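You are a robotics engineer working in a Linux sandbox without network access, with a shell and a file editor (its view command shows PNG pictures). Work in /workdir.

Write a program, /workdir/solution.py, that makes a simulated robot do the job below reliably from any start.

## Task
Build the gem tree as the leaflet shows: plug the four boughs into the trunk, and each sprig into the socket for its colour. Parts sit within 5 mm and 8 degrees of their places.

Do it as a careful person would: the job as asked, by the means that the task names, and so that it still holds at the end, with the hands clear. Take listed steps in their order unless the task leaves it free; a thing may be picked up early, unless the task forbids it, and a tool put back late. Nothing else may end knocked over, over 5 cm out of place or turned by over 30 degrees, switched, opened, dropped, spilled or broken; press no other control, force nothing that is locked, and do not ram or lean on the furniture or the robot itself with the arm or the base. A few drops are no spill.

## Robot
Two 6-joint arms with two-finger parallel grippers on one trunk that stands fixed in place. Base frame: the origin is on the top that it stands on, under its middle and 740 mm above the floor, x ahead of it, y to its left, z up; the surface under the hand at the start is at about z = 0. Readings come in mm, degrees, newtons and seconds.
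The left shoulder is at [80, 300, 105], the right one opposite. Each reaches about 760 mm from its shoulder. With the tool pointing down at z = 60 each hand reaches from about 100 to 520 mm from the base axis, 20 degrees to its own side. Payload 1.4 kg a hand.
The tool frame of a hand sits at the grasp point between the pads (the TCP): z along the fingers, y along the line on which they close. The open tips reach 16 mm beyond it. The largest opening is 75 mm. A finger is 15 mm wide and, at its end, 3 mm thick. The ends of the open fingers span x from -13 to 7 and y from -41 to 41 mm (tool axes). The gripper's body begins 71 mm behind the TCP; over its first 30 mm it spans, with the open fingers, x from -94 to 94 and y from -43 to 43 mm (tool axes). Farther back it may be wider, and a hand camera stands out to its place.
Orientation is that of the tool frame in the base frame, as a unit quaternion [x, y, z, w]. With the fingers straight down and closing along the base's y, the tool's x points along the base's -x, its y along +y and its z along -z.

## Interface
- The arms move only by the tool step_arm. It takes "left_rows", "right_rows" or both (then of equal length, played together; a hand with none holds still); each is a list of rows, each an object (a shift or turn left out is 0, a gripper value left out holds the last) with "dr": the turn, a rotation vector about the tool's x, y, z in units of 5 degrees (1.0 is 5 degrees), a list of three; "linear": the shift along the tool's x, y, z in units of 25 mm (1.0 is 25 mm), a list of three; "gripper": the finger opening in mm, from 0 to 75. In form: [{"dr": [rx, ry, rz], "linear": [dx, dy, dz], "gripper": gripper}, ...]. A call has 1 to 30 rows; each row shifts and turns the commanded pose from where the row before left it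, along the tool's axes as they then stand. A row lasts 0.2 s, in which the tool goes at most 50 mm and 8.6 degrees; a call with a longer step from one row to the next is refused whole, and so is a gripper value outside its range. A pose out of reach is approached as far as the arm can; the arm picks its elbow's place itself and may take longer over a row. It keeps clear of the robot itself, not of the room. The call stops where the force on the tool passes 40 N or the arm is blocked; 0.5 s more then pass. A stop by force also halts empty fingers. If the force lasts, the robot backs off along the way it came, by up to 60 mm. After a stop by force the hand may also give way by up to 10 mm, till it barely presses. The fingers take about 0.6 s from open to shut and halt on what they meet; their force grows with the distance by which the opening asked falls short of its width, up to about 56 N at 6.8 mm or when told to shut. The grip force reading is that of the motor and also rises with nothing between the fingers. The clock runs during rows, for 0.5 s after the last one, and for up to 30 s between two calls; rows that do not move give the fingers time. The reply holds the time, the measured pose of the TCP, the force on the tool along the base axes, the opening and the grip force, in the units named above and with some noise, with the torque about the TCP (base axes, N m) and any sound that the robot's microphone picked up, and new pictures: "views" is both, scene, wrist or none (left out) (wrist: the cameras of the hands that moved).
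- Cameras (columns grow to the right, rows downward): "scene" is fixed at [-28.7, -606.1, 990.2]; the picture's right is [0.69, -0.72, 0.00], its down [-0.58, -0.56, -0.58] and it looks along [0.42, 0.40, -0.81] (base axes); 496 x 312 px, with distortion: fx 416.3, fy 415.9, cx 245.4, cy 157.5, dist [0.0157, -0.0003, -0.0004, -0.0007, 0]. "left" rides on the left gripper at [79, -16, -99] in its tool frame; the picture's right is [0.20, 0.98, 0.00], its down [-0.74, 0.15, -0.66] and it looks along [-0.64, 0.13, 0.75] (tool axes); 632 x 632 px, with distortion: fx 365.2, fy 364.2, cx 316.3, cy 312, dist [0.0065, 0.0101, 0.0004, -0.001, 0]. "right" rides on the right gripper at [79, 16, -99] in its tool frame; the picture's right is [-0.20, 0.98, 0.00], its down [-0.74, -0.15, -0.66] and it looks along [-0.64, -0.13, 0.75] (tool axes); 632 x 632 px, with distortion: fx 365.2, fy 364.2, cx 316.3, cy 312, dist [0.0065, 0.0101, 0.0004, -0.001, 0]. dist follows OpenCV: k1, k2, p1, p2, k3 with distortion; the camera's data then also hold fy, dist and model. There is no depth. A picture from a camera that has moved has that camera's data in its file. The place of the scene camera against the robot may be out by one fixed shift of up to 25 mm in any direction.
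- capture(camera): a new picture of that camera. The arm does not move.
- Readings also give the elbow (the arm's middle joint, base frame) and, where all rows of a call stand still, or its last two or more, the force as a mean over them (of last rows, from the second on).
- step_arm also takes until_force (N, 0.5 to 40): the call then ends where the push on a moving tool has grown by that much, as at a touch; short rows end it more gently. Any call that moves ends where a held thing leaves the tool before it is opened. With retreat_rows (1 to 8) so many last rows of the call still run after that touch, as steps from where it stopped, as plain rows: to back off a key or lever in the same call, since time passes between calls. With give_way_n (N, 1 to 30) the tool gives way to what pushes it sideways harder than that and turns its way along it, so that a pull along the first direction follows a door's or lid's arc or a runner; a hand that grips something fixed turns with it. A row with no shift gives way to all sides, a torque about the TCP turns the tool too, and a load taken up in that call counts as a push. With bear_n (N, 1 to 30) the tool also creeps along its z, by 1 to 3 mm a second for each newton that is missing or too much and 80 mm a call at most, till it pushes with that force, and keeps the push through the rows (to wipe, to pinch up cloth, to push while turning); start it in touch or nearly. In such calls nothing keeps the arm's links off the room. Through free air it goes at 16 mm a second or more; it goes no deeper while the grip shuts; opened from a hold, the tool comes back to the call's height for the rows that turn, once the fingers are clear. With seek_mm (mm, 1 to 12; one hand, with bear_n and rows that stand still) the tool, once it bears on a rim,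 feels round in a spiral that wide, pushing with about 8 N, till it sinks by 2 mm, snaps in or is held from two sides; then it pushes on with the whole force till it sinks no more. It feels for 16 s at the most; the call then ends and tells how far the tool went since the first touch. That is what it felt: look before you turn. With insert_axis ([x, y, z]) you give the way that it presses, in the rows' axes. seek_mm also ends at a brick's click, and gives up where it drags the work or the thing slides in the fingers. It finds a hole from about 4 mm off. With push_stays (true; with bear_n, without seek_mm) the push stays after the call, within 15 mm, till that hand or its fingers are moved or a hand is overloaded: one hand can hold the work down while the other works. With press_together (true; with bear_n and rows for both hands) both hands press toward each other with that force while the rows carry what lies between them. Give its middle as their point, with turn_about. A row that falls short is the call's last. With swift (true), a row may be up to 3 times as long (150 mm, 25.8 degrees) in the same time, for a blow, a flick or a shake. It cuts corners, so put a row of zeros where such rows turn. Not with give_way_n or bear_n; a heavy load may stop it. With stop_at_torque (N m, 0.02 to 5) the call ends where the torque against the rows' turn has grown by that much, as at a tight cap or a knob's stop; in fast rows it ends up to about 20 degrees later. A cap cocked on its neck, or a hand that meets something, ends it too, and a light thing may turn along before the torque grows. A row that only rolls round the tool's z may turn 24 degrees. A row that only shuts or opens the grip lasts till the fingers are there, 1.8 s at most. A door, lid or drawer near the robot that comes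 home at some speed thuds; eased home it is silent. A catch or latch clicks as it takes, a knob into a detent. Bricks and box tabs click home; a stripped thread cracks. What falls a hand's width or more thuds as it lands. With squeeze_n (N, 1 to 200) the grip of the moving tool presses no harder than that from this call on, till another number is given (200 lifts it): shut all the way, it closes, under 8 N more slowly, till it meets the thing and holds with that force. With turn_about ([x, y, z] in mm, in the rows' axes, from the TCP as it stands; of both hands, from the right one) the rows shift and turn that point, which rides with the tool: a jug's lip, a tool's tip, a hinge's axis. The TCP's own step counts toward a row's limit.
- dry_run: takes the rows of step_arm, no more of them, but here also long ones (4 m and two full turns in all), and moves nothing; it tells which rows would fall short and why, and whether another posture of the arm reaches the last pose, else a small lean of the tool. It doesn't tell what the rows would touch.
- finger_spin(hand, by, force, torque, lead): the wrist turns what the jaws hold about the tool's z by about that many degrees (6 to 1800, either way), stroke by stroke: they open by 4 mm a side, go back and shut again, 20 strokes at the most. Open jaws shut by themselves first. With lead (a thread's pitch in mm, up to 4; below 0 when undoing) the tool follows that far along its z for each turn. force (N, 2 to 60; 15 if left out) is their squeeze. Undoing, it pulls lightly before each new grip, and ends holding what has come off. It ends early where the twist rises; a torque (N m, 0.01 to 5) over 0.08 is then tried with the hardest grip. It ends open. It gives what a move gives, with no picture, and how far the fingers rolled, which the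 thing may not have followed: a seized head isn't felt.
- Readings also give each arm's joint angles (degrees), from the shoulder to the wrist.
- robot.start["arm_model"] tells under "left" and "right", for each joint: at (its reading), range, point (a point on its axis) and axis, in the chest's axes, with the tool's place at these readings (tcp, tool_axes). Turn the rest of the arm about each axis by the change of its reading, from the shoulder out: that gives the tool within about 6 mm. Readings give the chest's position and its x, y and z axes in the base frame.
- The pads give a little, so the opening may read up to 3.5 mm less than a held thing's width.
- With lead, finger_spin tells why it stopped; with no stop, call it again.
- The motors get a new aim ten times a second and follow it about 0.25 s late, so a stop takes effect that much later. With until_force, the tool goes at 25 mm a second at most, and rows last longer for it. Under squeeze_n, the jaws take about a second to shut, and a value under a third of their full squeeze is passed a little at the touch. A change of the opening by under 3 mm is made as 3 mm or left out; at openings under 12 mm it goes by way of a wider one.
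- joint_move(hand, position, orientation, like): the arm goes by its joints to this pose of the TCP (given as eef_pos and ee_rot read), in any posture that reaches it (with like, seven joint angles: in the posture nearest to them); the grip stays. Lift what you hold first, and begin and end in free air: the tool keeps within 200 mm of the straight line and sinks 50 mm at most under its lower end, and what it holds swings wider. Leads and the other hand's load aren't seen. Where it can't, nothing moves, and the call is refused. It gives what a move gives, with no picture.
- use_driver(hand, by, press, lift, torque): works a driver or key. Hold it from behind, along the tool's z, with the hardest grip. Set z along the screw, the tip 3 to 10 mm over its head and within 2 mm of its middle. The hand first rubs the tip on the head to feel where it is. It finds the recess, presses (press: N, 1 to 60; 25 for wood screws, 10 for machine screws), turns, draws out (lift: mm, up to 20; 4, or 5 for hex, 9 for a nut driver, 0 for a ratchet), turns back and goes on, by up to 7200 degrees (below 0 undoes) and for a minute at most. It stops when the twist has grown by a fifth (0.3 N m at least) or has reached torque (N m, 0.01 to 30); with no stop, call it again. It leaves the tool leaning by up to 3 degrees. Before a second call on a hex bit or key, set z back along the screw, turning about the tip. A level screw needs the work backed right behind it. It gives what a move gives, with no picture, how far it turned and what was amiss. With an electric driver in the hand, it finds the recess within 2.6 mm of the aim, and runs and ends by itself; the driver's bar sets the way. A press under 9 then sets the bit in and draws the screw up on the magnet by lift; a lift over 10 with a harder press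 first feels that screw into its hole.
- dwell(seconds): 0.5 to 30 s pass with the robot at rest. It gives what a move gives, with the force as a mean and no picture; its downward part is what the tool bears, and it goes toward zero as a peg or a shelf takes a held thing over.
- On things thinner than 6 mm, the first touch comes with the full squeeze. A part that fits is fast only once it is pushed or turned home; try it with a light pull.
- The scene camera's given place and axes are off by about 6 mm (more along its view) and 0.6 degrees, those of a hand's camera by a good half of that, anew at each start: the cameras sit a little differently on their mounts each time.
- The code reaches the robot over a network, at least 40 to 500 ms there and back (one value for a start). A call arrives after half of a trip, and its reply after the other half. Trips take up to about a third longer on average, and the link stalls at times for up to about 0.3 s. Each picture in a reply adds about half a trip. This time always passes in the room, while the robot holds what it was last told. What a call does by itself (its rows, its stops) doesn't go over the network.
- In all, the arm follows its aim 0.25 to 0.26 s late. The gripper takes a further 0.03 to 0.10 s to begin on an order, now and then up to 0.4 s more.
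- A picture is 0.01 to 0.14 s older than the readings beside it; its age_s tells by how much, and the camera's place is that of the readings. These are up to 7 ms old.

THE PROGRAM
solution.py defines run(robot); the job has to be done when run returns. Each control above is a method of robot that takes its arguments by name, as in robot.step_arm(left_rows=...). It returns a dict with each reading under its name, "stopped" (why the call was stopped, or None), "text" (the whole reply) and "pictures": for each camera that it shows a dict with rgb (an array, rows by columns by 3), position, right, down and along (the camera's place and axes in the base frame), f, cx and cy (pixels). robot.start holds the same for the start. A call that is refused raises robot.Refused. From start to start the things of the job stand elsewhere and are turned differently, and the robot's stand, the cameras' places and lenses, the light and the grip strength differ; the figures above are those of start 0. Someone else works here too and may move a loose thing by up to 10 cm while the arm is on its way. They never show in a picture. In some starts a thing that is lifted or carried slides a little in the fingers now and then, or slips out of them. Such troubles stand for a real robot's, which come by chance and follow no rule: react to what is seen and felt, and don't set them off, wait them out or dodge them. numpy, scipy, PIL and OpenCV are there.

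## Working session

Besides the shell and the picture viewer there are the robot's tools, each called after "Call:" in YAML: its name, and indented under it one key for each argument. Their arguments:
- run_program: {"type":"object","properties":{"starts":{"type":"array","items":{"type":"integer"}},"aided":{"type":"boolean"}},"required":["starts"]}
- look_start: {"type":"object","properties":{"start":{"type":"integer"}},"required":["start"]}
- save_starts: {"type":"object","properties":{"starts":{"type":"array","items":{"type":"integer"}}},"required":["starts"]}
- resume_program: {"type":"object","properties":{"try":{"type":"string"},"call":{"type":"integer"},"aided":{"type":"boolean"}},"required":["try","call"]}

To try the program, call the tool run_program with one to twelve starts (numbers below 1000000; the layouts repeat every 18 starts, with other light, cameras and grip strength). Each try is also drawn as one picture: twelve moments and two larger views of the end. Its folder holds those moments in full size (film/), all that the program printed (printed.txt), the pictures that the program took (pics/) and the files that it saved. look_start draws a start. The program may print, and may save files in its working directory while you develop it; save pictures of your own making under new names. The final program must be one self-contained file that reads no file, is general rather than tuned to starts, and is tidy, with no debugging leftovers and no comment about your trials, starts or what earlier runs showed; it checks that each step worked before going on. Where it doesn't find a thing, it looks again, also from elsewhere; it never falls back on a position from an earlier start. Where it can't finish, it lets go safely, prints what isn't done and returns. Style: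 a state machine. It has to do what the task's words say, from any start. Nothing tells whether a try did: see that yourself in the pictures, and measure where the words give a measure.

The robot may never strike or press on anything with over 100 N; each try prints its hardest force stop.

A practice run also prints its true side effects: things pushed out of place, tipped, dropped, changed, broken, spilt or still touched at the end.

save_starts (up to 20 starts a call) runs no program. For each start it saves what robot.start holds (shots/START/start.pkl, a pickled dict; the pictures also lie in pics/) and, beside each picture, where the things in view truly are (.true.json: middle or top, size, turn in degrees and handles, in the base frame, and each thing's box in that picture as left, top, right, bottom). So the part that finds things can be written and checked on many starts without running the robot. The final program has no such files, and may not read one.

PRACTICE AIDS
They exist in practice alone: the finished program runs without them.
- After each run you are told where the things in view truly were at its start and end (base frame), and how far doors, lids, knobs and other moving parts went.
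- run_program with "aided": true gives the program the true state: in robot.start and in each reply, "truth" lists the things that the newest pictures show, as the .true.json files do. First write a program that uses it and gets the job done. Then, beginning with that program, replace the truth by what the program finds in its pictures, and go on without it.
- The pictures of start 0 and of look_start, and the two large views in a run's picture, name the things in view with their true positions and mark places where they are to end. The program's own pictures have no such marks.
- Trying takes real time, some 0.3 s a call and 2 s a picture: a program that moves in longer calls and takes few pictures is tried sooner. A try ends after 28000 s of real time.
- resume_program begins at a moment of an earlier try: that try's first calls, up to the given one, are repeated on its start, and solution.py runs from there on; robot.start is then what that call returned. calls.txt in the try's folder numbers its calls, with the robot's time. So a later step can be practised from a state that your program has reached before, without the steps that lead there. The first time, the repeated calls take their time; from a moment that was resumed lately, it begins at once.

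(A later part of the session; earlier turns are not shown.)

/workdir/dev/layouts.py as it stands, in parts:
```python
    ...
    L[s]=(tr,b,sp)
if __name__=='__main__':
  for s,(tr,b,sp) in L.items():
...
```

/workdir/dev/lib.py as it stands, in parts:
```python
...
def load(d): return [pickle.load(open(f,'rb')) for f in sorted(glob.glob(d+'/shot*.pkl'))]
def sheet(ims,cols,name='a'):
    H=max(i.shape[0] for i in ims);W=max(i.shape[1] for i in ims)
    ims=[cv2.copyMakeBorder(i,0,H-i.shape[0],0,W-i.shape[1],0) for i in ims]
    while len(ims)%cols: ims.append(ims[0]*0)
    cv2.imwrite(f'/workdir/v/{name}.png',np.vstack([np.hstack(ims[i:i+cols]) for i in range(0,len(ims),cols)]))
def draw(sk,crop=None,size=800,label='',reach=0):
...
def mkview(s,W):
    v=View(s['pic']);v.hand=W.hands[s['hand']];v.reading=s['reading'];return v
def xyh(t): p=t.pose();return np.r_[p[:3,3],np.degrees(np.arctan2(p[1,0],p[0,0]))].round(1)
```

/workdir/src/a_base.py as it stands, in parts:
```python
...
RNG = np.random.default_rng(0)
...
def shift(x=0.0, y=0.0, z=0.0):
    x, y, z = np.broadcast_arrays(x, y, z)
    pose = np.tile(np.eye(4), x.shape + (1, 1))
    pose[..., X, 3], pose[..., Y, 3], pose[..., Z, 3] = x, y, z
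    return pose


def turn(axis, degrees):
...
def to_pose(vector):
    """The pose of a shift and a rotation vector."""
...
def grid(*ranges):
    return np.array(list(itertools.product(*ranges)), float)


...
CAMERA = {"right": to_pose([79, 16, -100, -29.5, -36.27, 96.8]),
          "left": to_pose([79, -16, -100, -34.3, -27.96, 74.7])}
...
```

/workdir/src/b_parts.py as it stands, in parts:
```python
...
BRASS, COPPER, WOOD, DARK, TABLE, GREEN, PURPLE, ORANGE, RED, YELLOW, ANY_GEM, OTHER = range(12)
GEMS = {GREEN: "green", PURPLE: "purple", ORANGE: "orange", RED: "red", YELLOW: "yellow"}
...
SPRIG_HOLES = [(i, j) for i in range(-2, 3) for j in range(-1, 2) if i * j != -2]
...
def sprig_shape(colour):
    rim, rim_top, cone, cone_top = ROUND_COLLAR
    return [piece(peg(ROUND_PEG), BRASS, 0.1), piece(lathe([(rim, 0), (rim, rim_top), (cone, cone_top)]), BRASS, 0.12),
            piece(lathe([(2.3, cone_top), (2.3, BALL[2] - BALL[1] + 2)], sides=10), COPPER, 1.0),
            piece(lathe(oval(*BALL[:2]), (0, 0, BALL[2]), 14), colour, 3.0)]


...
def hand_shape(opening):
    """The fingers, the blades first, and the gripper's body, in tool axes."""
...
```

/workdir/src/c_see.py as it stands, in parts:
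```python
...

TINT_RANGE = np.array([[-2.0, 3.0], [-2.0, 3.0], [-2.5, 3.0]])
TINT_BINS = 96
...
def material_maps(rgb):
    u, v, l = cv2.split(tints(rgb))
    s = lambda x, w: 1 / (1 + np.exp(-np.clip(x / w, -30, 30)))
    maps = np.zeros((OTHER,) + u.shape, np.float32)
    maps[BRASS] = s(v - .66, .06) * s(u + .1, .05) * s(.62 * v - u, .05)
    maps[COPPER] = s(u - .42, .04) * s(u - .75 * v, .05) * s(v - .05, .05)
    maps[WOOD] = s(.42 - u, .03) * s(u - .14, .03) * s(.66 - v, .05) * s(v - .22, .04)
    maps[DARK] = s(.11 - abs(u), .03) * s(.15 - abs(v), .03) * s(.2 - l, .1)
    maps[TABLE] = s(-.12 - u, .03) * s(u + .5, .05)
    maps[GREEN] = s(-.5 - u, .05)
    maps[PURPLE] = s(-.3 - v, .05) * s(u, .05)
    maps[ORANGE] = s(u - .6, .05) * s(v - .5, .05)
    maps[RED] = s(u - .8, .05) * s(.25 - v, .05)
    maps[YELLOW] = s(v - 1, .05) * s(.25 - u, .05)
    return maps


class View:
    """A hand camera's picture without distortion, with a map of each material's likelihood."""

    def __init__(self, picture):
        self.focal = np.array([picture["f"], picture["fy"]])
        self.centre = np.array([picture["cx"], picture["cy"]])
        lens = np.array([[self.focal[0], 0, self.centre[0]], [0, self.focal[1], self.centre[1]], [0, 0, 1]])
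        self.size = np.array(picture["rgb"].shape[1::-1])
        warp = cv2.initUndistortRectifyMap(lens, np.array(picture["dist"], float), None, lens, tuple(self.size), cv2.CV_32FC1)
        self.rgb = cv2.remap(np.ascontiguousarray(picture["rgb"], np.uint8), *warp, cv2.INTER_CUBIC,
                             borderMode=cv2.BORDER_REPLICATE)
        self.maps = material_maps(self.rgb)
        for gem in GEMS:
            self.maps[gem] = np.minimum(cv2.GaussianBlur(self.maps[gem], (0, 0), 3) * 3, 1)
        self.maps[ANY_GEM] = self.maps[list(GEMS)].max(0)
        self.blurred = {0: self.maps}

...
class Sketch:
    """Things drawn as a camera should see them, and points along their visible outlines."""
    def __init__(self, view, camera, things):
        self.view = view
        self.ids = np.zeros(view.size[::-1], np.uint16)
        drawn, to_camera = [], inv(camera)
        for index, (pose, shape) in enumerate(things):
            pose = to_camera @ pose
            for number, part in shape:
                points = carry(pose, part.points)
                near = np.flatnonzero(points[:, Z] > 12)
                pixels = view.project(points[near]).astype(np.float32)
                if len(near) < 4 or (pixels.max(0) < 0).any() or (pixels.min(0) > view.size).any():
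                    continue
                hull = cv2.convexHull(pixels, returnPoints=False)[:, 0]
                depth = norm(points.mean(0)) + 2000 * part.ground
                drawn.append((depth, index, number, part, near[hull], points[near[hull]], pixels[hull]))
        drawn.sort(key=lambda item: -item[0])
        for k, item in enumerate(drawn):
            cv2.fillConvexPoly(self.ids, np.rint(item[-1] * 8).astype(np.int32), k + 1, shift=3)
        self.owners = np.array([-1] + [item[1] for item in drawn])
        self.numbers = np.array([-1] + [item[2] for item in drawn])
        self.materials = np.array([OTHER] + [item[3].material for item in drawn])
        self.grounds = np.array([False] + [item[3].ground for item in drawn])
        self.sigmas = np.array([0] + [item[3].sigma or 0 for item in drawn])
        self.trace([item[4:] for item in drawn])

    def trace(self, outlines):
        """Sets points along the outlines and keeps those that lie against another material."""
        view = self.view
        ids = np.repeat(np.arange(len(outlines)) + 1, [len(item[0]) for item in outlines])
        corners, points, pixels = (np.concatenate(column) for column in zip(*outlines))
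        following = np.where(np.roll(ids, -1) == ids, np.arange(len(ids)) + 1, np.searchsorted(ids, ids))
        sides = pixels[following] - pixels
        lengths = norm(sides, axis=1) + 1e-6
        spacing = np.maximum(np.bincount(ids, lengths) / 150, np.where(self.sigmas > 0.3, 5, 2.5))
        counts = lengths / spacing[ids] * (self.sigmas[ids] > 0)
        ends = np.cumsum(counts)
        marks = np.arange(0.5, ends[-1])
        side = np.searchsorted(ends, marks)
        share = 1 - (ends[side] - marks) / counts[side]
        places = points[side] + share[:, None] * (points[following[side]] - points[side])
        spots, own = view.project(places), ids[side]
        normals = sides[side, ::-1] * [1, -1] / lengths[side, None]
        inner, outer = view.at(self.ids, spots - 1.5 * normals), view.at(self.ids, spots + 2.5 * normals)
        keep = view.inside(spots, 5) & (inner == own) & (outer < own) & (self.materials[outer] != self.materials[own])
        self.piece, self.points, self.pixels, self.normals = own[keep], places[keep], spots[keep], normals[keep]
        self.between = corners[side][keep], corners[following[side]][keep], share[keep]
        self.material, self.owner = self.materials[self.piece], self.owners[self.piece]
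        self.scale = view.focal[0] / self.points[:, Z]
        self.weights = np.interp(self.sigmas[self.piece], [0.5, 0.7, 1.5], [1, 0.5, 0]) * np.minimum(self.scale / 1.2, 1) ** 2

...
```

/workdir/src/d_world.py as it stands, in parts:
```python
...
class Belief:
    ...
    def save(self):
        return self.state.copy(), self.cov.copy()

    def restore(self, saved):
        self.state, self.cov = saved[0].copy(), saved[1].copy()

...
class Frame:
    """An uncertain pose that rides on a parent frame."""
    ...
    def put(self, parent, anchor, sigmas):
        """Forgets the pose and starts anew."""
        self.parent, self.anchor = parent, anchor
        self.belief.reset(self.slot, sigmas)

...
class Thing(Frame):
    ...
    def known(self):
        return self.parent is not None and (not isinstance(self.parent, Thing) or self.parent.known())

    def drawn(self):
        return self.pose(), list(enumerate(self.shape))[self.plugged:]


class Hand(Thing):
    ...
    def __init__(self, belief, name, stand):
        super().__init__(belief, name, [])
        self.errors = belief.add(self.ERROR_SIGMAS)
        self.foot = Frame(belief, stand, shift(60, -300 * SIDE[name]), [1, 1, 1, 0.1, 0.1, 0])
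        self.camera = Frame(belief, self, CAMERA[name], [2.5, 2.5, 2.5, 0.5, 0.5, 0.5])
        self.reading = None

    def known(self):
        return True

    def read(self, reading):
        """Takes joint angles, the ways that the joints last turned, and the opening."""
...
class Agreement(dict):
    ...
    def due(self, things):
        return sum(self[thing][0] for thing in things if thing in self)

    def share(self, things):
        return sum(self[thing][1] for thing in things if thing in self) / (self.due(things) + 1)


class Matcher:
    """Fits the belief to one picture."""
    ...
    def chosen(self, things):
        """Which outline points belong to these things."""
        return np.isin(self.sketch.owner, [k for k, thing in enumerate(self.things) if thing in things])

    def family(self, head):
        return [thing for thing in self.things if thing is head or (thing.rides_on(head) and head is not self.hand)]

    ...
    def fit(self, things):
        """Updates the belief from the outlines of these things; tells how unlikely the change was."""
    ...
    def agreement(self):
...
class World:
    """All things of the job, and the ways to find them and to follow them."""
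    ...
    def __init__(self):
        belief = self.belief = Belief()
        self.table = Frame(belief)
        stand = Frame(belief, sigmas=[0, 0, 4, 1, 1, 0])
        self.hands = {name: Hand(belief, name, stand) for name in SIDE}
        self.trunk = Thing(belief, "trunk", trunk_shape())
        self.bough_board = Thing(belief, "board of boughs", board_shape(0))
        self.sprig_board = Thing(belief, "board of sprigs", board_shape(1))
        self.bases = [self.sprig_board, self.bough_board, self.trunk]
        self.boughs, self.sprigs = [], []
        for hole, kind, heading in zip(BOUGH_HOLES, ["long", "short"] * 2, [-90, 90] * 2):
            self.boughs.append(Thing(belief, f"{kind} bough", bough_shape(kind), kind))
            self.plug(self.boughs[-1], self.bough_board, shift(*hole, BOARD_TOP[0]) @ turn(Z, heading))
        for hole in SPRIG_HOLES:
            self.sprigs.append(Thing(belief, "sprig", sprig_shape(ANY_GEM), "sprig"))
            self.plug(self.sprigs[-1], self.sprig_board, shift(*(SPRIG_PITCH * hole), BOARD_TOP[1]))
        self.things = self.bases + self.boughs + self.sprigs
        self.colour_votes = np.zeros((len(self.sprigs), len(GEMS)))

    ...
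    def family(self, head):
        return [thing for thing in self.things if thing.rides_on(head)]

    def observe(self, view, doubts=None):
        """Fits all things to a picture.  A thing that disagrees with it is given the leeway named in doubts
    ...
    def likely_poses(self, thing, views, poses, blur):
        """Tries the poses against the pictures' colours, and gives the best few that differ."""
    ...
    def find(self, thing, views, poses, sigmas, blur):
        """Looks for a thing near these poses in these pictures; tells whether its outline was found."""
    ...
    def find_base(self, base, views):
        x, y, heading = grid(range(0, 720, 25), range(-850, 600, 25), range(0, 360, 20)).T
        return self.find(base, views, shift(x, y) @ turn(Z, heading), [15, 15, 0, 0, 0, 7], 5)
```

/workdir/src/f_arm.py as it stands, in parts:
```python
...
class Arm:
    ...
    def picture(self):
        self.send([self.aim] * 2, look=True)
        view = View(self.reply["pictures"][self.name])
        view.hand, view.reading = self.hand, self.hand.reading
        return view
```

View /workdir/v/a.png

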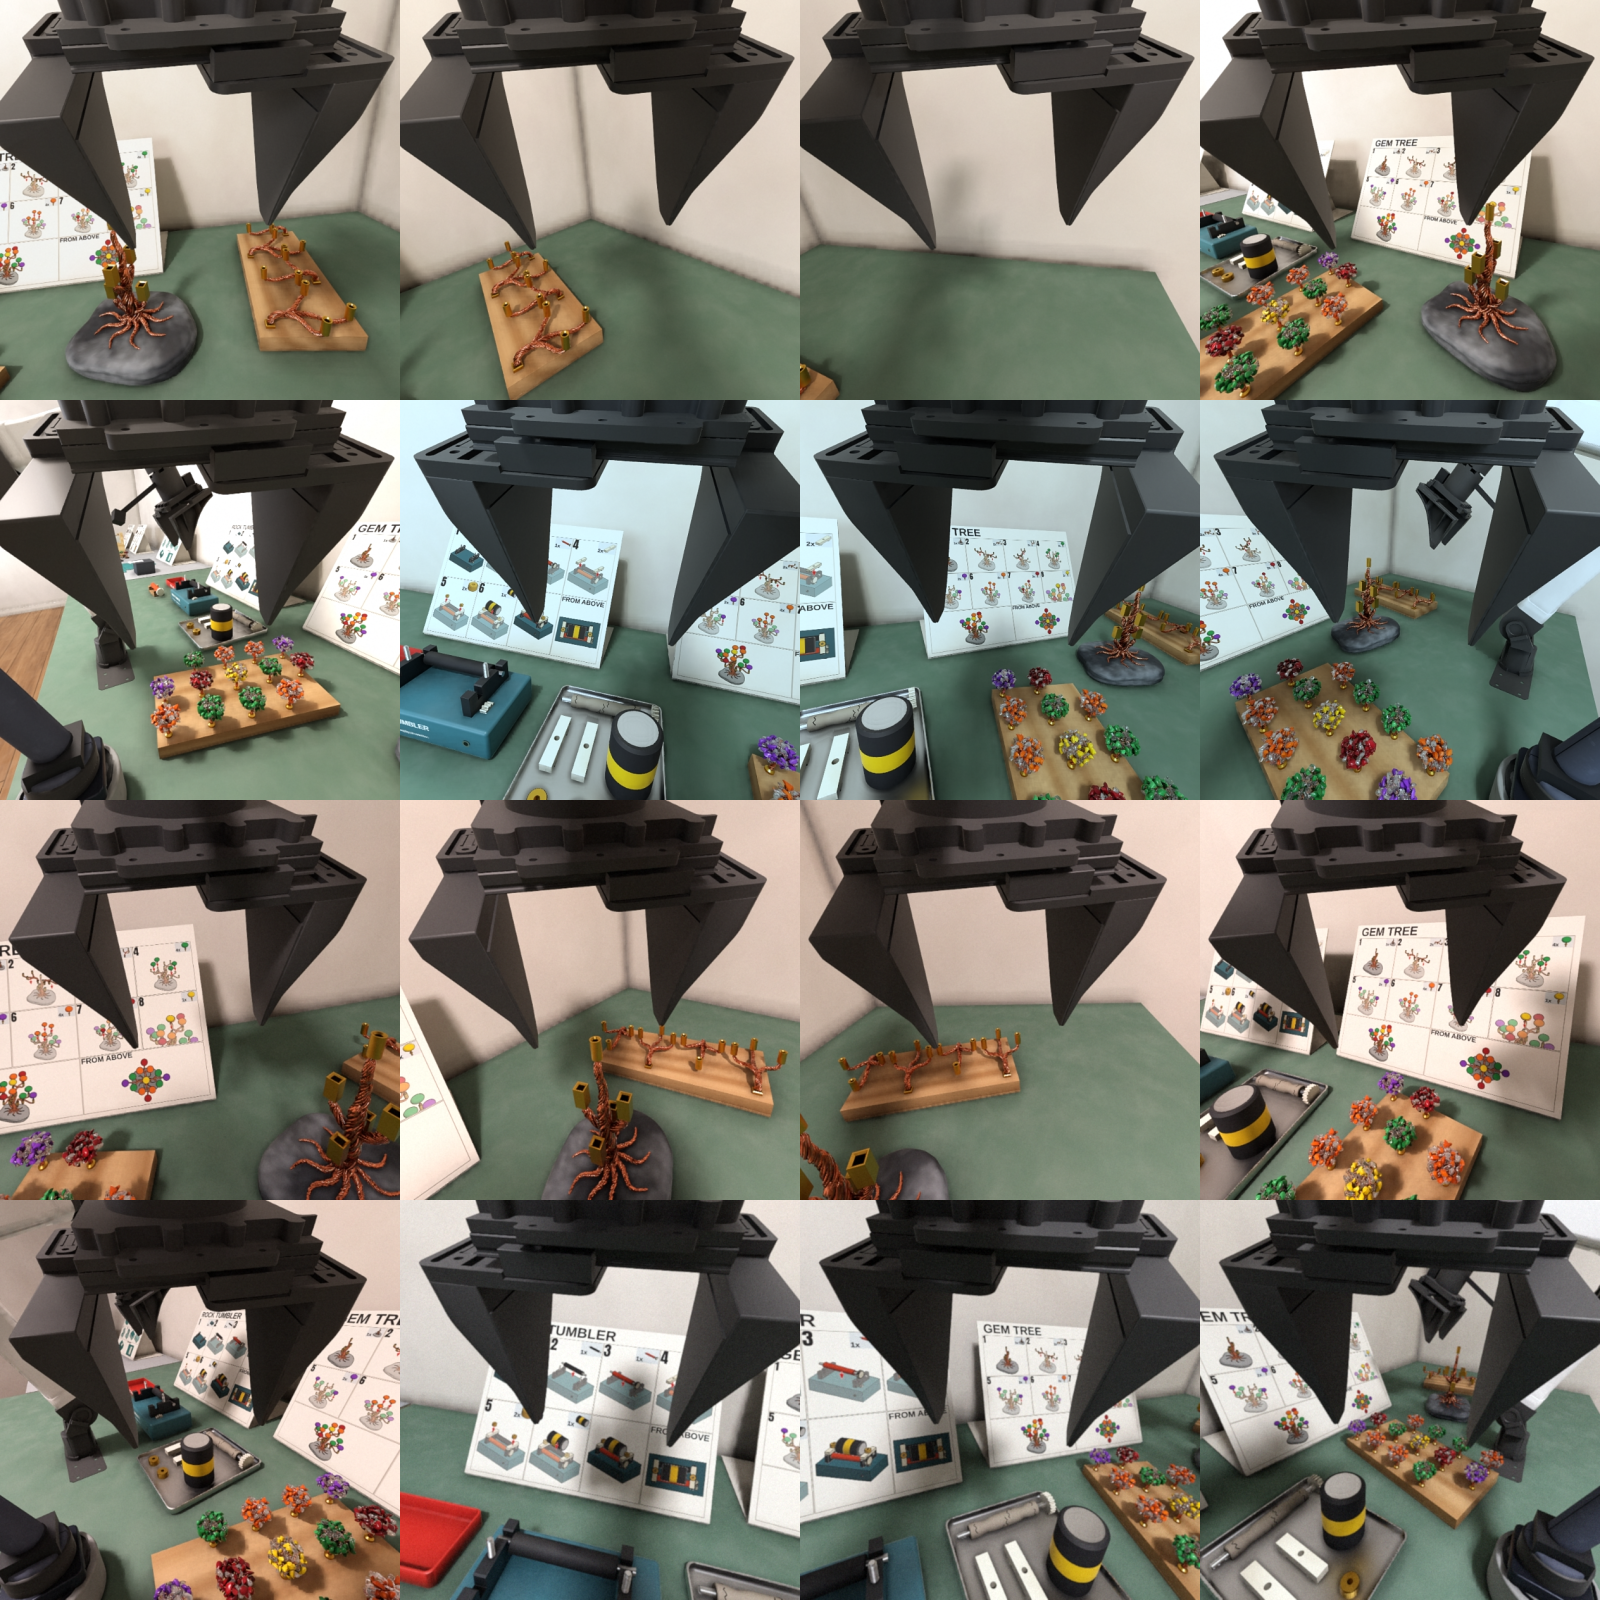

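```bash
cd /workdir; python3 - <<'E'
import re
s=open('src/c_see.py').read()
a=s.index('TINT_RANGE =');b=s.index('class View:')
new='''class Eye:
    """Tells materials by their tints: log red over green, log green over blue and log brightness.
    The camera's colour cast is read from the table, which in turn is known by the gripper's grey."""

    TABLE_TINT = np.array([-0.22, 0.10])

    def __init__(self):
        self.casts = []

    def tints(self, rgb):
        red, green, blue = cv2.split(np.log(cv2.GaussianBlur(rgb.astype(np.float32), (0, 0), 0.7) + 4))
        tints = np.dstack([red - green, green - blue, np.maximum(red, green) - np.float32(np.log(100))])
        cast = np.median(self.casts, 0) if self.casts else np.median(tints[540:620, 220:420, :2], (0, 1))
        spots = cv2.blur(tints[:460], (5, 5))[::4, ::4, :2].reshape(-1, 2) - self.TABLE_TINT
        table = spots[norm(spots - cast, axis=1) < 0.12]
        if len(table) > 1000:
            self.casts.append(np.median(table, 0))
            cast = np.median(self.casts, 0)
        return tints - np.append(cast, 0).astype(np.float32)

    def material_maps(self, rgb):
        u, v, l = cv2.split(self.tints(rgb))
'''
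old=s[a:b];rules=old[old.index('    s = lambda'):]
s=s[:a]+new+''.join('    '+l if l.strip() else l for l in rules.splitlines(True))+s[b:]
s=s.replace('def __init__(self, picture):','def __init__(self, picture, eye):').replace('material_maps(self.rgb)','eye.material_maps(self.rgb)')
s=s.replace('''        self.between = corners[side][keep], corners[following[side]][keep], share[keep]\n''','')
s=s.replace('''corners, points, pixels = (np''','''points, pixels = (np''').replace('part, near[hull], points[near[hull]]','part, points[near[hull]]')
open('src/c_see.py','w').write(s)
s=open('src/d_world.py').read()
s=s.replace("        self.reading = None\n","        self.eye, self.reading = Eye(), None\n")
s=s.replace("stand = Frame(belief, sigmas=[0, 0, 4, 1, 1, 0])","stand = Frame(belief, anchor=shift(z=-2) @ turn(Y, -0.7), sigmas=[0, 0, 4, 0.8, 0.8, 0])")
open('src/d_world.py','w').write(s)
s=open('src/f_arm.py').read()
s=s.replace('View(self.reply["pictures"][self.name])','View(self.reply["pictures"][self.name], self.hand.eye)')
open('src/f_arm.py','w').write(s)
s=open('dev/lib.py').read()
s=s.replace("v=View(s['pic']);","v=View(s['pic'],W.hands[s['hand']].eye);")
open('dev/lib.py','w').write(s)
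E
cd dev; cat > t.py <<'E'
from lib import *
for k in (0,1,5,6):
    W=World();S=load(f'../runs/007_start{k}');V=[mkview(s,W) for s in S]
    print(k,[np.array(h.eye.casts).round(2).tolist() for h in W.hands.values()])
    t=time.time();print([W.find_base(b,V) for b in W.bases],[xyh(b) for b in W.bases],time.time()-t)
E
python3 t.py; python3 -c "
import pickle;s=pickle.load(open('../runs/005_start12/shot001.pkl','rb'));print(s.keys());s=pickle.load(open('../runs/006_start12/shot001.pkl','rb'));print(s.keys())"
```

```text
0 [[[0.08, 0.09], [0.07, 0.11], [0.07, 0.09], [0.07, 0.09], [0.08, 0.08]], [[-0.09, 0.02], [-0.08, 0.03], [-0.08, 0.02]]]
[False, True, True] [array([0., 0., 0., 0.]), array([ 494.1, -451.6,    0. ,   -7.2]), array([ 409.8, -198.9,    0. ,   74.4])] 10.169532060623169
1 [[[0.11, 0.1], [0.11, 0.11], [0.11, 0.09], [0.11, 0.1], [0.12, 0.08]], [[0.03, 0.06], [0.03, 0.07], [0.04, 0.06]]]
[True, True, True] [array([ 261.4,   39.7,   -0. , -154.2]), array([ 349.4, -487.1,    0. ,  -19.6]), array([ 349.4, -217.9,    0. , -128.7])] 10.785214185714722
5 [[[0.15, 0.17], [0.15, 0.18], [0.14, 0.16], [0.14, 0.17], [0.16, 0.13]], [[0.13, 0.18], [0.14, 0.17], [0.14, 0.17]]]
[True, True, True] [array([235.2, -62.5,   0. ,  21.9]), array([ 453.6, -564. ,    0. ,    5.1]), array([ 349.6, -342.3,    0. ,  101.9])] 10.012511253356934
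6 [[[0.11, 0.09], [0.11, 0.07], [0.11, 0.06], [0.11, 0.08], [0.12, 0.04]], [[0.02, 0.02], [0.02, 0.03], [0.02, 0.02]]]
[True, True, True] [array([ 212.7, -138.3,   -0. ,  165.9]), array([ 278.7, -675.9,   -0. ,   15.7]), array([ 247.8, -440.2,   -0. ,  110.5])] 9.720021963119507
dict_keys(['stopped', 'text', 't', 'left_eef_pos', 'left_ee_rot', 'left_force', 'left_mean force', 'left_wrist_torque', 'left_opening', 'left_finger_force', 'left_joint angles', 'left_elbow', 'right_eef_pos', 'right_ee_rot', 'right_force', 'right_mean force', 'right_wrist_torque', 'right_opening', 'right_finger_force', 'right_joint angles', 'right_elbow', "right joints allow a turn about the tool's z of", 'chest position', 'chest axes', 'pic', 'cmd', 'hand', 'tag', 'truth'])
dict_keys(['stopped', 'text', 't', 'left_eef_pos', 'left_ee_rot', 'left_force', 'left_mean force', 'left_wrist_torque', 'left_opening', 'left_finger_force', 'left_joint angles', 'left_elbow', 'right_eef_pos', 'right_ee_rot', 'right_force', 'right_mean force', 'right_wrist_torque', 'right_opening', 'right_finger_force', 'right_joint angles', 'right_elbow', "left joints allow a turn about the tool's z of", 'chest position', 'chest axes', 'pic', 'cmd', 'hand', 'tag', 'truth'])
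```

```bash
cd /workdir/dev; cat > col.py <<'E'
from lib import *
COL={(-2,-1):ORANGE,(-2,0):PURPLE,(-1,-1):GREEN,(-1,0):RED,(-1,1):GREEN,(0,-1):GREEN,(0,0):YELLOW,(0,1):ORANGE,(1,-1):ORANGE,(1,0):GREEN,(1,1):ORANGE,(2,0):RED,(2,1):PURPLE}
def samples(v,sk,eye,n=250):
    T=eye.tints(v.rgb);lab=sk.materials[sk.ids].astype(np.uint8);out=[]
    for m in range(12):
        k=3 if m in(BRASS,COPPER) else 7 if m!=OTHER else 15
        mask=cv2.erode((lab==m).astype(np.uint8),np.ones((k,k)))>0;x=T[mask]
        if m==OTHER:
            t=norm(cv2.blur(T,(5,5))[mask][:,:2]-Eye.TABLE_TINT,axis=1)<.09
            if t.any(): out.append(np.c_[x[t],np.full(t.sum(),TABLE)][RNG.permutation(t.sum())[:n]])
            x=x[~t]
        if m in GEMS: x=x[norm(x[:,:2],axis=1)>.35]
        if len(x): out.append(np.c_[x,np.full(len(x),m)][RNG.permutation(len(x))[:n]])
    return np.vstack(out)
def paint(W):
    flip=abs((xyh(W.sprig_board)[3]+180)%360-180)>90
    for sp,ij in zip(W.sprigs,SPRIG_HOLES): sp.shape=sprig_shape(COL[(-ij[0],-ij[1]) if flip else ij])
if __name__=='__main__':
  D=[]
  for k in (0,1,5,6):
    W=World();S=load(f'../runs/007_start{k}');V=[mkview(s,W) for s in S]
    for b in W.bases[::-1]: W.find_base(b,V)
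    if not W.sprig_board.known(): print(W.find(W.sprig_board,V,np.repeat([shift(250,62)@turn(Z,-12)],50,0),[15,15,0,0,0,7],5))
    paint(W)
    for v in V:
        a=W.observe(v);print(round(a.share(W.things),2),end=' ');D.append(np.c_[(x:=samples(v,a.sketch,v.hand.eye,600)),np.full(len(x),k)])
  S=load('../runs/005_start12');d,C=pickle.load(open('fit.pkl','rb'));PO=d['PO'];W=World()
  W.trunk.put(W.table,to_pose(PO['trunk']),np.zeros(6));W.bough_board.put(W.table,to_pose(PO['bb']),np.zeros(6));W.sprig_board.put(W.table,to_pose(PO['sb']),np.zeros(6));paint(W)
  for s,c in list(zip(S,C))[::2]:
    e=W.hands[s['hand']].eye;v=View(s['pic'],e)
    sk=Sketch(v,c,[t.drawn() for t in W.things]+[(c@inv(CAMERA[s['hand']]),list(enumerate(hand_shape(s[s['hand']+'_opening']))))])
    D.append(np.c_[(x:=samples(v,sk,e,200)),np.full(len(x),12)])
  np.save('col.npy',np.vstack(D))
E
python3 col.py; cat > colplot.py <<'E'
from lib import *
D=np.load('col.npy');cols={0:(0,200,220),1:(40,80,200),2:(120,170,210),3:(90,90,90),4:(140,200,140),5:(0,160,0),6:(200,0,160),7:(0,140,255),8:(0,0,255),9:(0,255,255),11:(255,255,255)}
ims=[]
for cl,ax in (((0,1,2,3,4),1),((5,6,7,8,9,11),1),((0,1,2,3,4),2),((5,6,7,8,9,11),2)):
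    im=np.zeros((600,700,3),np.uint8)
    for g in np.arange(-1,3,.5): cv2.line(im,(int((g+1.2)*200),0),(int((g+1.2)*200),600),(50,50,50) if g else (130,130,130));y=int(600-(g+(.9 if ax==1 else 1.9))*(170 if ax==1 else 200));cv2.line(im,(0,y),(700,y),(50,50,50) if g else (130,130,130))
    X_=np.vstack([D[D[:,3]==m][RNG.permutation((D[:,3]==m).sum())[:5000]] for m in cl]);X_=X_[RNG.permutation(len(X_))]
    for r in X_:
        x,y=int((r[0]+1.2)*200),int(600-(r[ax]+(.9 if ax==1 else 1.9))*(170 if ax==1 else 200))
        if 0<=x<700 and 0<=y<600: im[y,x]=cols[int(r[3])]
    ims.append(im)
sheet(ims,2)
E
python3 colplot.py
```

```text
0.86 0.89 0.84 0.8 0.85 0.88 0.93 0.89 0.93 0.9 0.91 0.84 0.82 0.92 0.86 0.89 0.88 0.82 0.92 0.87 0.82 0.0 0.85 0.88 0.87 0.85 0.93 0.89 0.89 0.0 0.76 0.69 
```

View /workdir/v/a.png

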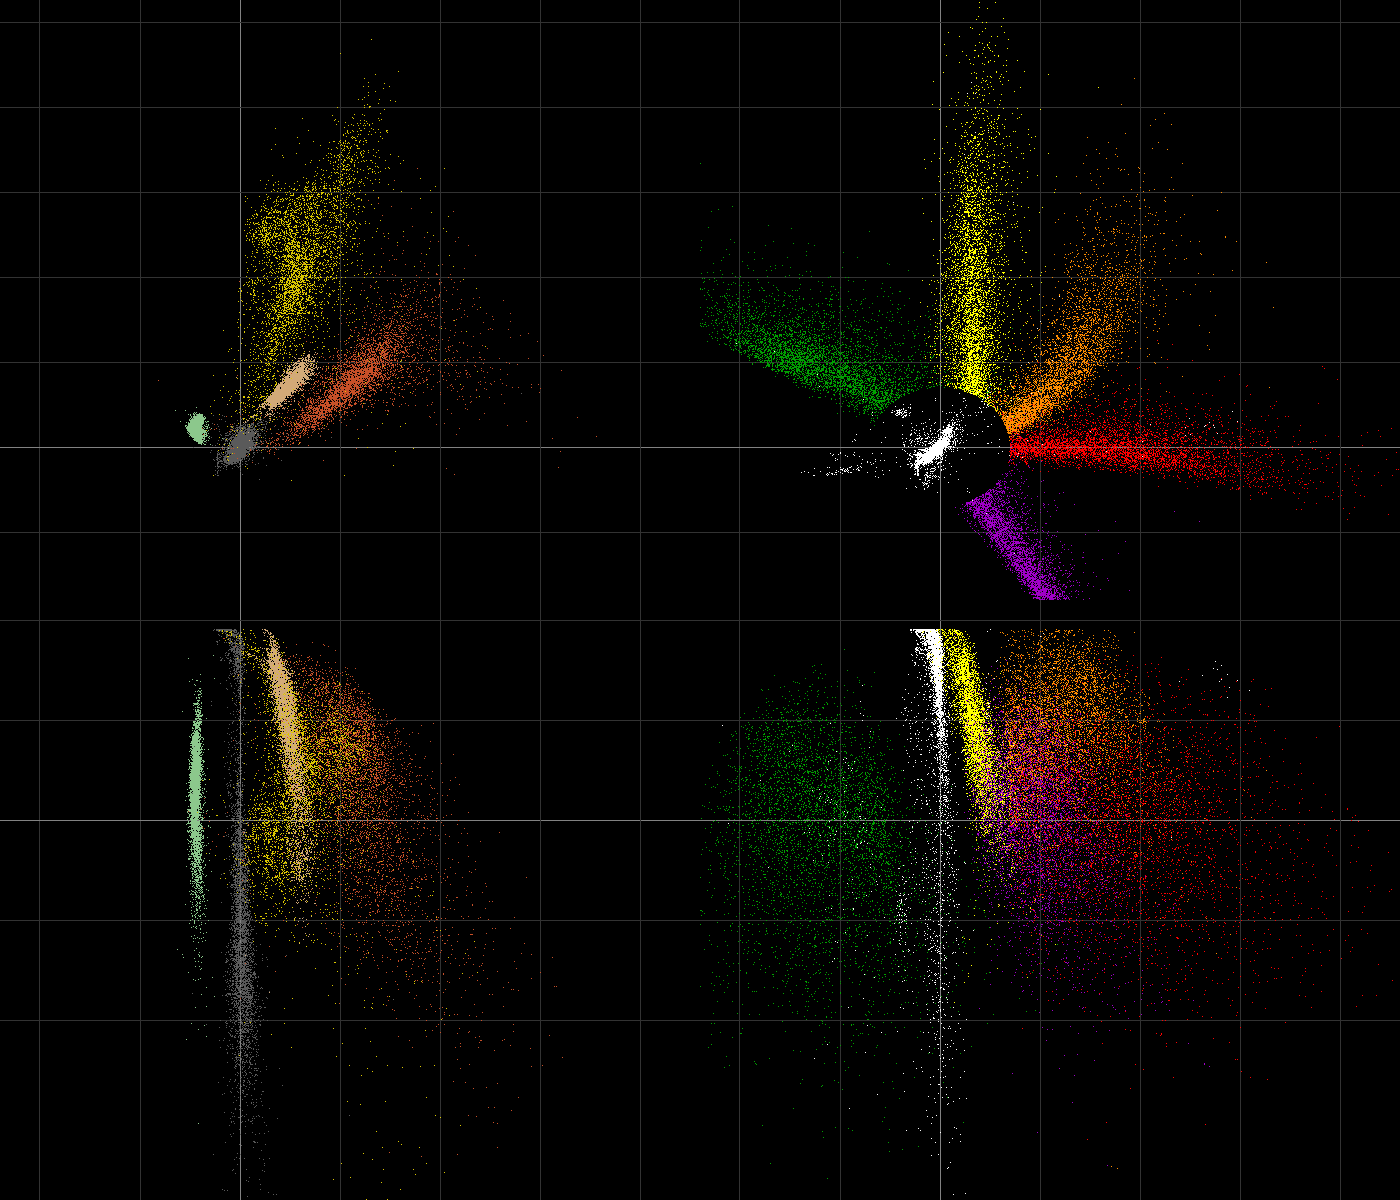

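```bash
cd /workdir/dev; cat > t.py <<'E'
from lib import *
D=np.load('col.npy');h=np.degrees(np.arctan2(D[:,1],D[:,0]));s=norm(D[:,:2],axis=1)
for m in range(10):
    k=D[:,3]==m;print(m,np.percentile(h[k],[1,5,50,95,99]).round(),np.percentile(s[k],[1,5,25,50,95,99]),np.percentile(D[k,2],[5,50,75,95]))
E
python3 t.py; cd ..; python3 - <<'E'
s=open('src/c_see.py').read()
a=s.index('    def material_maps');b=s.index('class View:')
s=s[:a]+'''    def material_maps(self, rgb):
        """For each material, how well each pixel suits it, from 0 to 1."""
        u, v, light = cv2.split(self.tints(rgb))
        hue, depth = np.degrees(np.arctan2(v, u)), np.hypot(u, v)

        def within(values, low, high, edge):
            return np.clip(np.minimum(values - low, high - values) / edge + 0.5, 0, 1)

        maps = np.zeros((OTHER,) + u.shape, np.float32)
        for material, hues, depths in self.COLOURS:
            maps[material] = np.maximum(maps[material], within(hue, *hues, 7) * within(depth, *depths, 0.13))
        maps[DARK] = within(depth, -1, 0.15, 0.08) * within(light, -9, 0.25, 0.4)
        maps[TABLE] = within(np.hypot(*(np.dstack([u, v]) - self.TABLE_TINT).T).T, -1, 0.11, 0.08)
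        for gem in GEMS:
            maps[gem] = np.minimum(cv2.GaussianBlur(maps[gem], (0, 0), 3) * 3, 1)
        maps[ANY_GEM] = maps[list(GEMS)].max(0)
        return maps


'''+s[b:]
s=s.replace('''    TABLE_TINT = np.array([-0.22, 0.10])
''','''    TABLE_TINT = np.array([-0.22, 0.10])
    COLOURS = [(BRASS, (58, 98), (0.74, 9)), (BRASS, (68, 98), (0.36, 9)), (COPPER, (10, 45), (0.34, 9)),
               (WOOD, (46, 66), (0.22, 0.68)), (GREEN, (120, 162), (0.45, 9)), (PURPLE, (-85, -35), (0.38, 9)),
               (ORANGE, (20, 60), (0.72, 9)), (RED, (-20, 13), (0.5, 9)), (YELLOW, (70, 95), (0.6, 9))]
''')
s=s.replace('''        for gem in GEMS:
            self.maps[gem] = np.minimum(cv2.GaussianBlur(self.maps[gem], (0, 0), 3) * 3, 1)
        self.maps[ANY_GEM] = self.maps[list(GEMS)].max(0)
''','')
s=s.replace("within(np.hypot(*(np.dstack([u, v]) - self.TABLE_TINT).T).T, -1","within(np.hypot(u - self.TABLE_TINT[0], v - self.TABLE_TINT[1]), -1")
open('src/c_see.py','w').write(s)
E
cd dev; cat > t.py <<'E'
from lib import *
for k in (0,1,5,6):
  for rep in range(2):
    W=World();S=load(f'../runs/007_start{k}');V=[mkview(s,W) for s in S]
    t=time.time();print([W.find_base(b,V) for b in W.bases],[xyh(b).tolist() for b in W.bases],round(time.time()-t),[round(float(W.observe(v).share(W.things)),2) for v in V])
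E
python3 t.py
```

```text
0 [23. 60. 74. 86. 94.] [0.14 0.43 0.88 1.13 1.77 2.02] [-0.41  0.24  0.44  0.72]
1 [ 2. 17. 34. 49. 68.] [0.13 0.3  0.55 0.72 1.23 1.46] [-0.61  0.21  0.44  0.67]
2 [49. 52. 56. 62. 64.] [0.23 0.3  0.36 0.42 0.56 0.62] [-0.16  0.51  0.68  0.82]
3 [-170. -147.  -17.  123.  167.] [0.   0.01 0.03 0.05 0.14 0.25] [-1.27 -0.52 -0.04  0.89]
4 [138. 143. 156. 165. 171.] [0.19 0.21 0.23 0.24 0.27 0.29] [-0.29  0.16  0.28  0.45]
5 [ 68. 106. 140. 150. 152.] [0.36 0.4  0.58 0.8  1.32 1.61] [-0.83 -0.05  0.18  0.47]
6 [-67. -63. -58. -43. -24.] [0.36 0.39 0.56 0.84 1.43 1.68] [-0.55  0.06  0.25  0.49]
7 [14. 19. 35. 55. 61.] [0.36 0.38 0.53 0.75 1.48 1.81] [0.   0.47 0.64 0.84]
8 [-11.  -8.  -1.  14.  26.] [0.36 0.41 0.63 0.88 1.6  1.99] [-0.63  0.02  0.24  0.51]
9 [44. 59. 79. 87. 92.] [0.36 0.38 0.56 0.86 1.84 2.32] [-0.03  0.47  0.67  0.88]
[False, True, True] [[0.0, 0.0, 0.0, 0.0], [494.7, -450.0, 0.0, -7.0], [409.2, -197.8, -0.0, 74.7]] 10 [0.92, 0.92, 0.8, 0.82, 0.0, 0.0, 0.91, 0.9]
[False, True, True] [[0.0, 0.0, 0.0, 0.0], [494.0, -451.9, -0.0, -7.3], [409.8, -199.2, -0.0, -105.6]] 10 [0.91, 0.92, 0.8, 0.83, 0.0, 0.0, 0.9, 0.86]
[True, True, True] [[261.3, 39.8, -0.0, 25.8], [349.5, -487.0, -0.0, -19.6], [349.4, -217.9, -0.0, -128.7]] 11 [0.94, 0.91, 0.92, 0.9, 0.89, 0.88, 0.89, 0.91]
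[True, True, True] [[261.1, 40.1, 0.0, 25.8], [349.7, -486.6, -0.0, -19.6], [349.5, -217.5, -0.0, -128.6]] 10 [0.94, 0.92, 0.9, 0.9, 0.88, 0.91, 0.89, 0.91]
[True, True, True] [[235.6, -62.2, -0.0, 22.0], [453.9, -563.6, 0.0, 5.2], [350.0, -342.0, 0.0, -77.2]] 9 [0.95, 0.88, 0.91, 0.92, 0.94, 0.0, 0.85, 0.89]
[True, True, True] [[235.7, -62.4, -0.0, -158.0], [453.7, -564.1, -0.0, 5.2], [349.9, -342.3, -0.0, 102.8]] 10 [0.96, 0.87, 0.92, 0.92, 0.94, 0.0, 0.83, 0.88]
[True, True, True] [[212.9, -139.0, 0.0, 165.9], [277.9, -675.0, 0.0, 15.7], [247.4, -440.0, 0.0, -69.5]] 9 [0.89, 0.9, 0.93, 0.93, 0.92, 0.0, 0.77, 0.73]
[True, True, True] [[212.8, -138.9, -0.0, 165.9], [277.6, -675.2, 0.0, 15.6], [247.2, -440.1, 0.0, -69.6]] 9 [0.88, 0.91, 0.93, 0.93, 0.9, 0.0, 0.75, 0.74]
```

```bash
cd /workdir/dev; cat > t.py <<'E'
from lib import *
W=World();S=load(f'../runs/007_start0');V=[mkview(s,W) for s in S]
b=W.sprig_board
x, y, heading = grid(range(0, 720, 25), range(-850, 600, 25), range(0, 360, 20)).T
before=W.belief.save();ims=[]
for pose in W.likely_poses(b,V,shift(x, y) @ turn(Z, heading),5):
    W.belief.restore(before);b.put(W.table,pose,[15,15,0,0,0,7]);print(xyh(b),end=' ')
    fam=W.family(b);M=[Matcher(v,W.things) for v in V];M.sort(key=lambda m:-m.draw().weights[m.chosen(fam)].sum())
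    for m in M[:3]:
        s=m.fit([m.hand]+fam);a=m.agreement();print(V.index(m.view),round(s,1),a.due(fam).round(),a.share(fam).round(2),end=' | ')
        if len(ims)<6: ims.append(draw(m.sketch,size=450,reach=4))
    print(xyh(b))
sheet(ims,3)
E
python3 t.py
```

```text
[ 455.4 -450.3    0.   -20.4] 1 3.5 121.0 0.48 | 0 2.9 141.0 0.38 | 3 0.5 0.0 0.0 | [ 468.  -471.4    0.   -10.5]
[ 455.8 -448.7    0.   160.9] 1 3.5 126.0 0.48 | 0 3.6 142.0 0.38 | 3 0.5 0.0 0.0 | [ 467.3 -470.2    0.   169.6]
[ 437.5 -435.     0.   153.8] 0 3.7 120.0 0.3 | 1 4.7 111.0 0.35 | 3 0.3 32.0 0.0 | [ 469.  -424.1   -0.   167. ]
[ 431.1 -458.7    0.   162.9] 0 2.6 143.0 0.39 | 1 4.5 124.0 0.51 | 2 0.4 34.0 0.0 | [ 459.4 -473.8   -0.   169. ]
```

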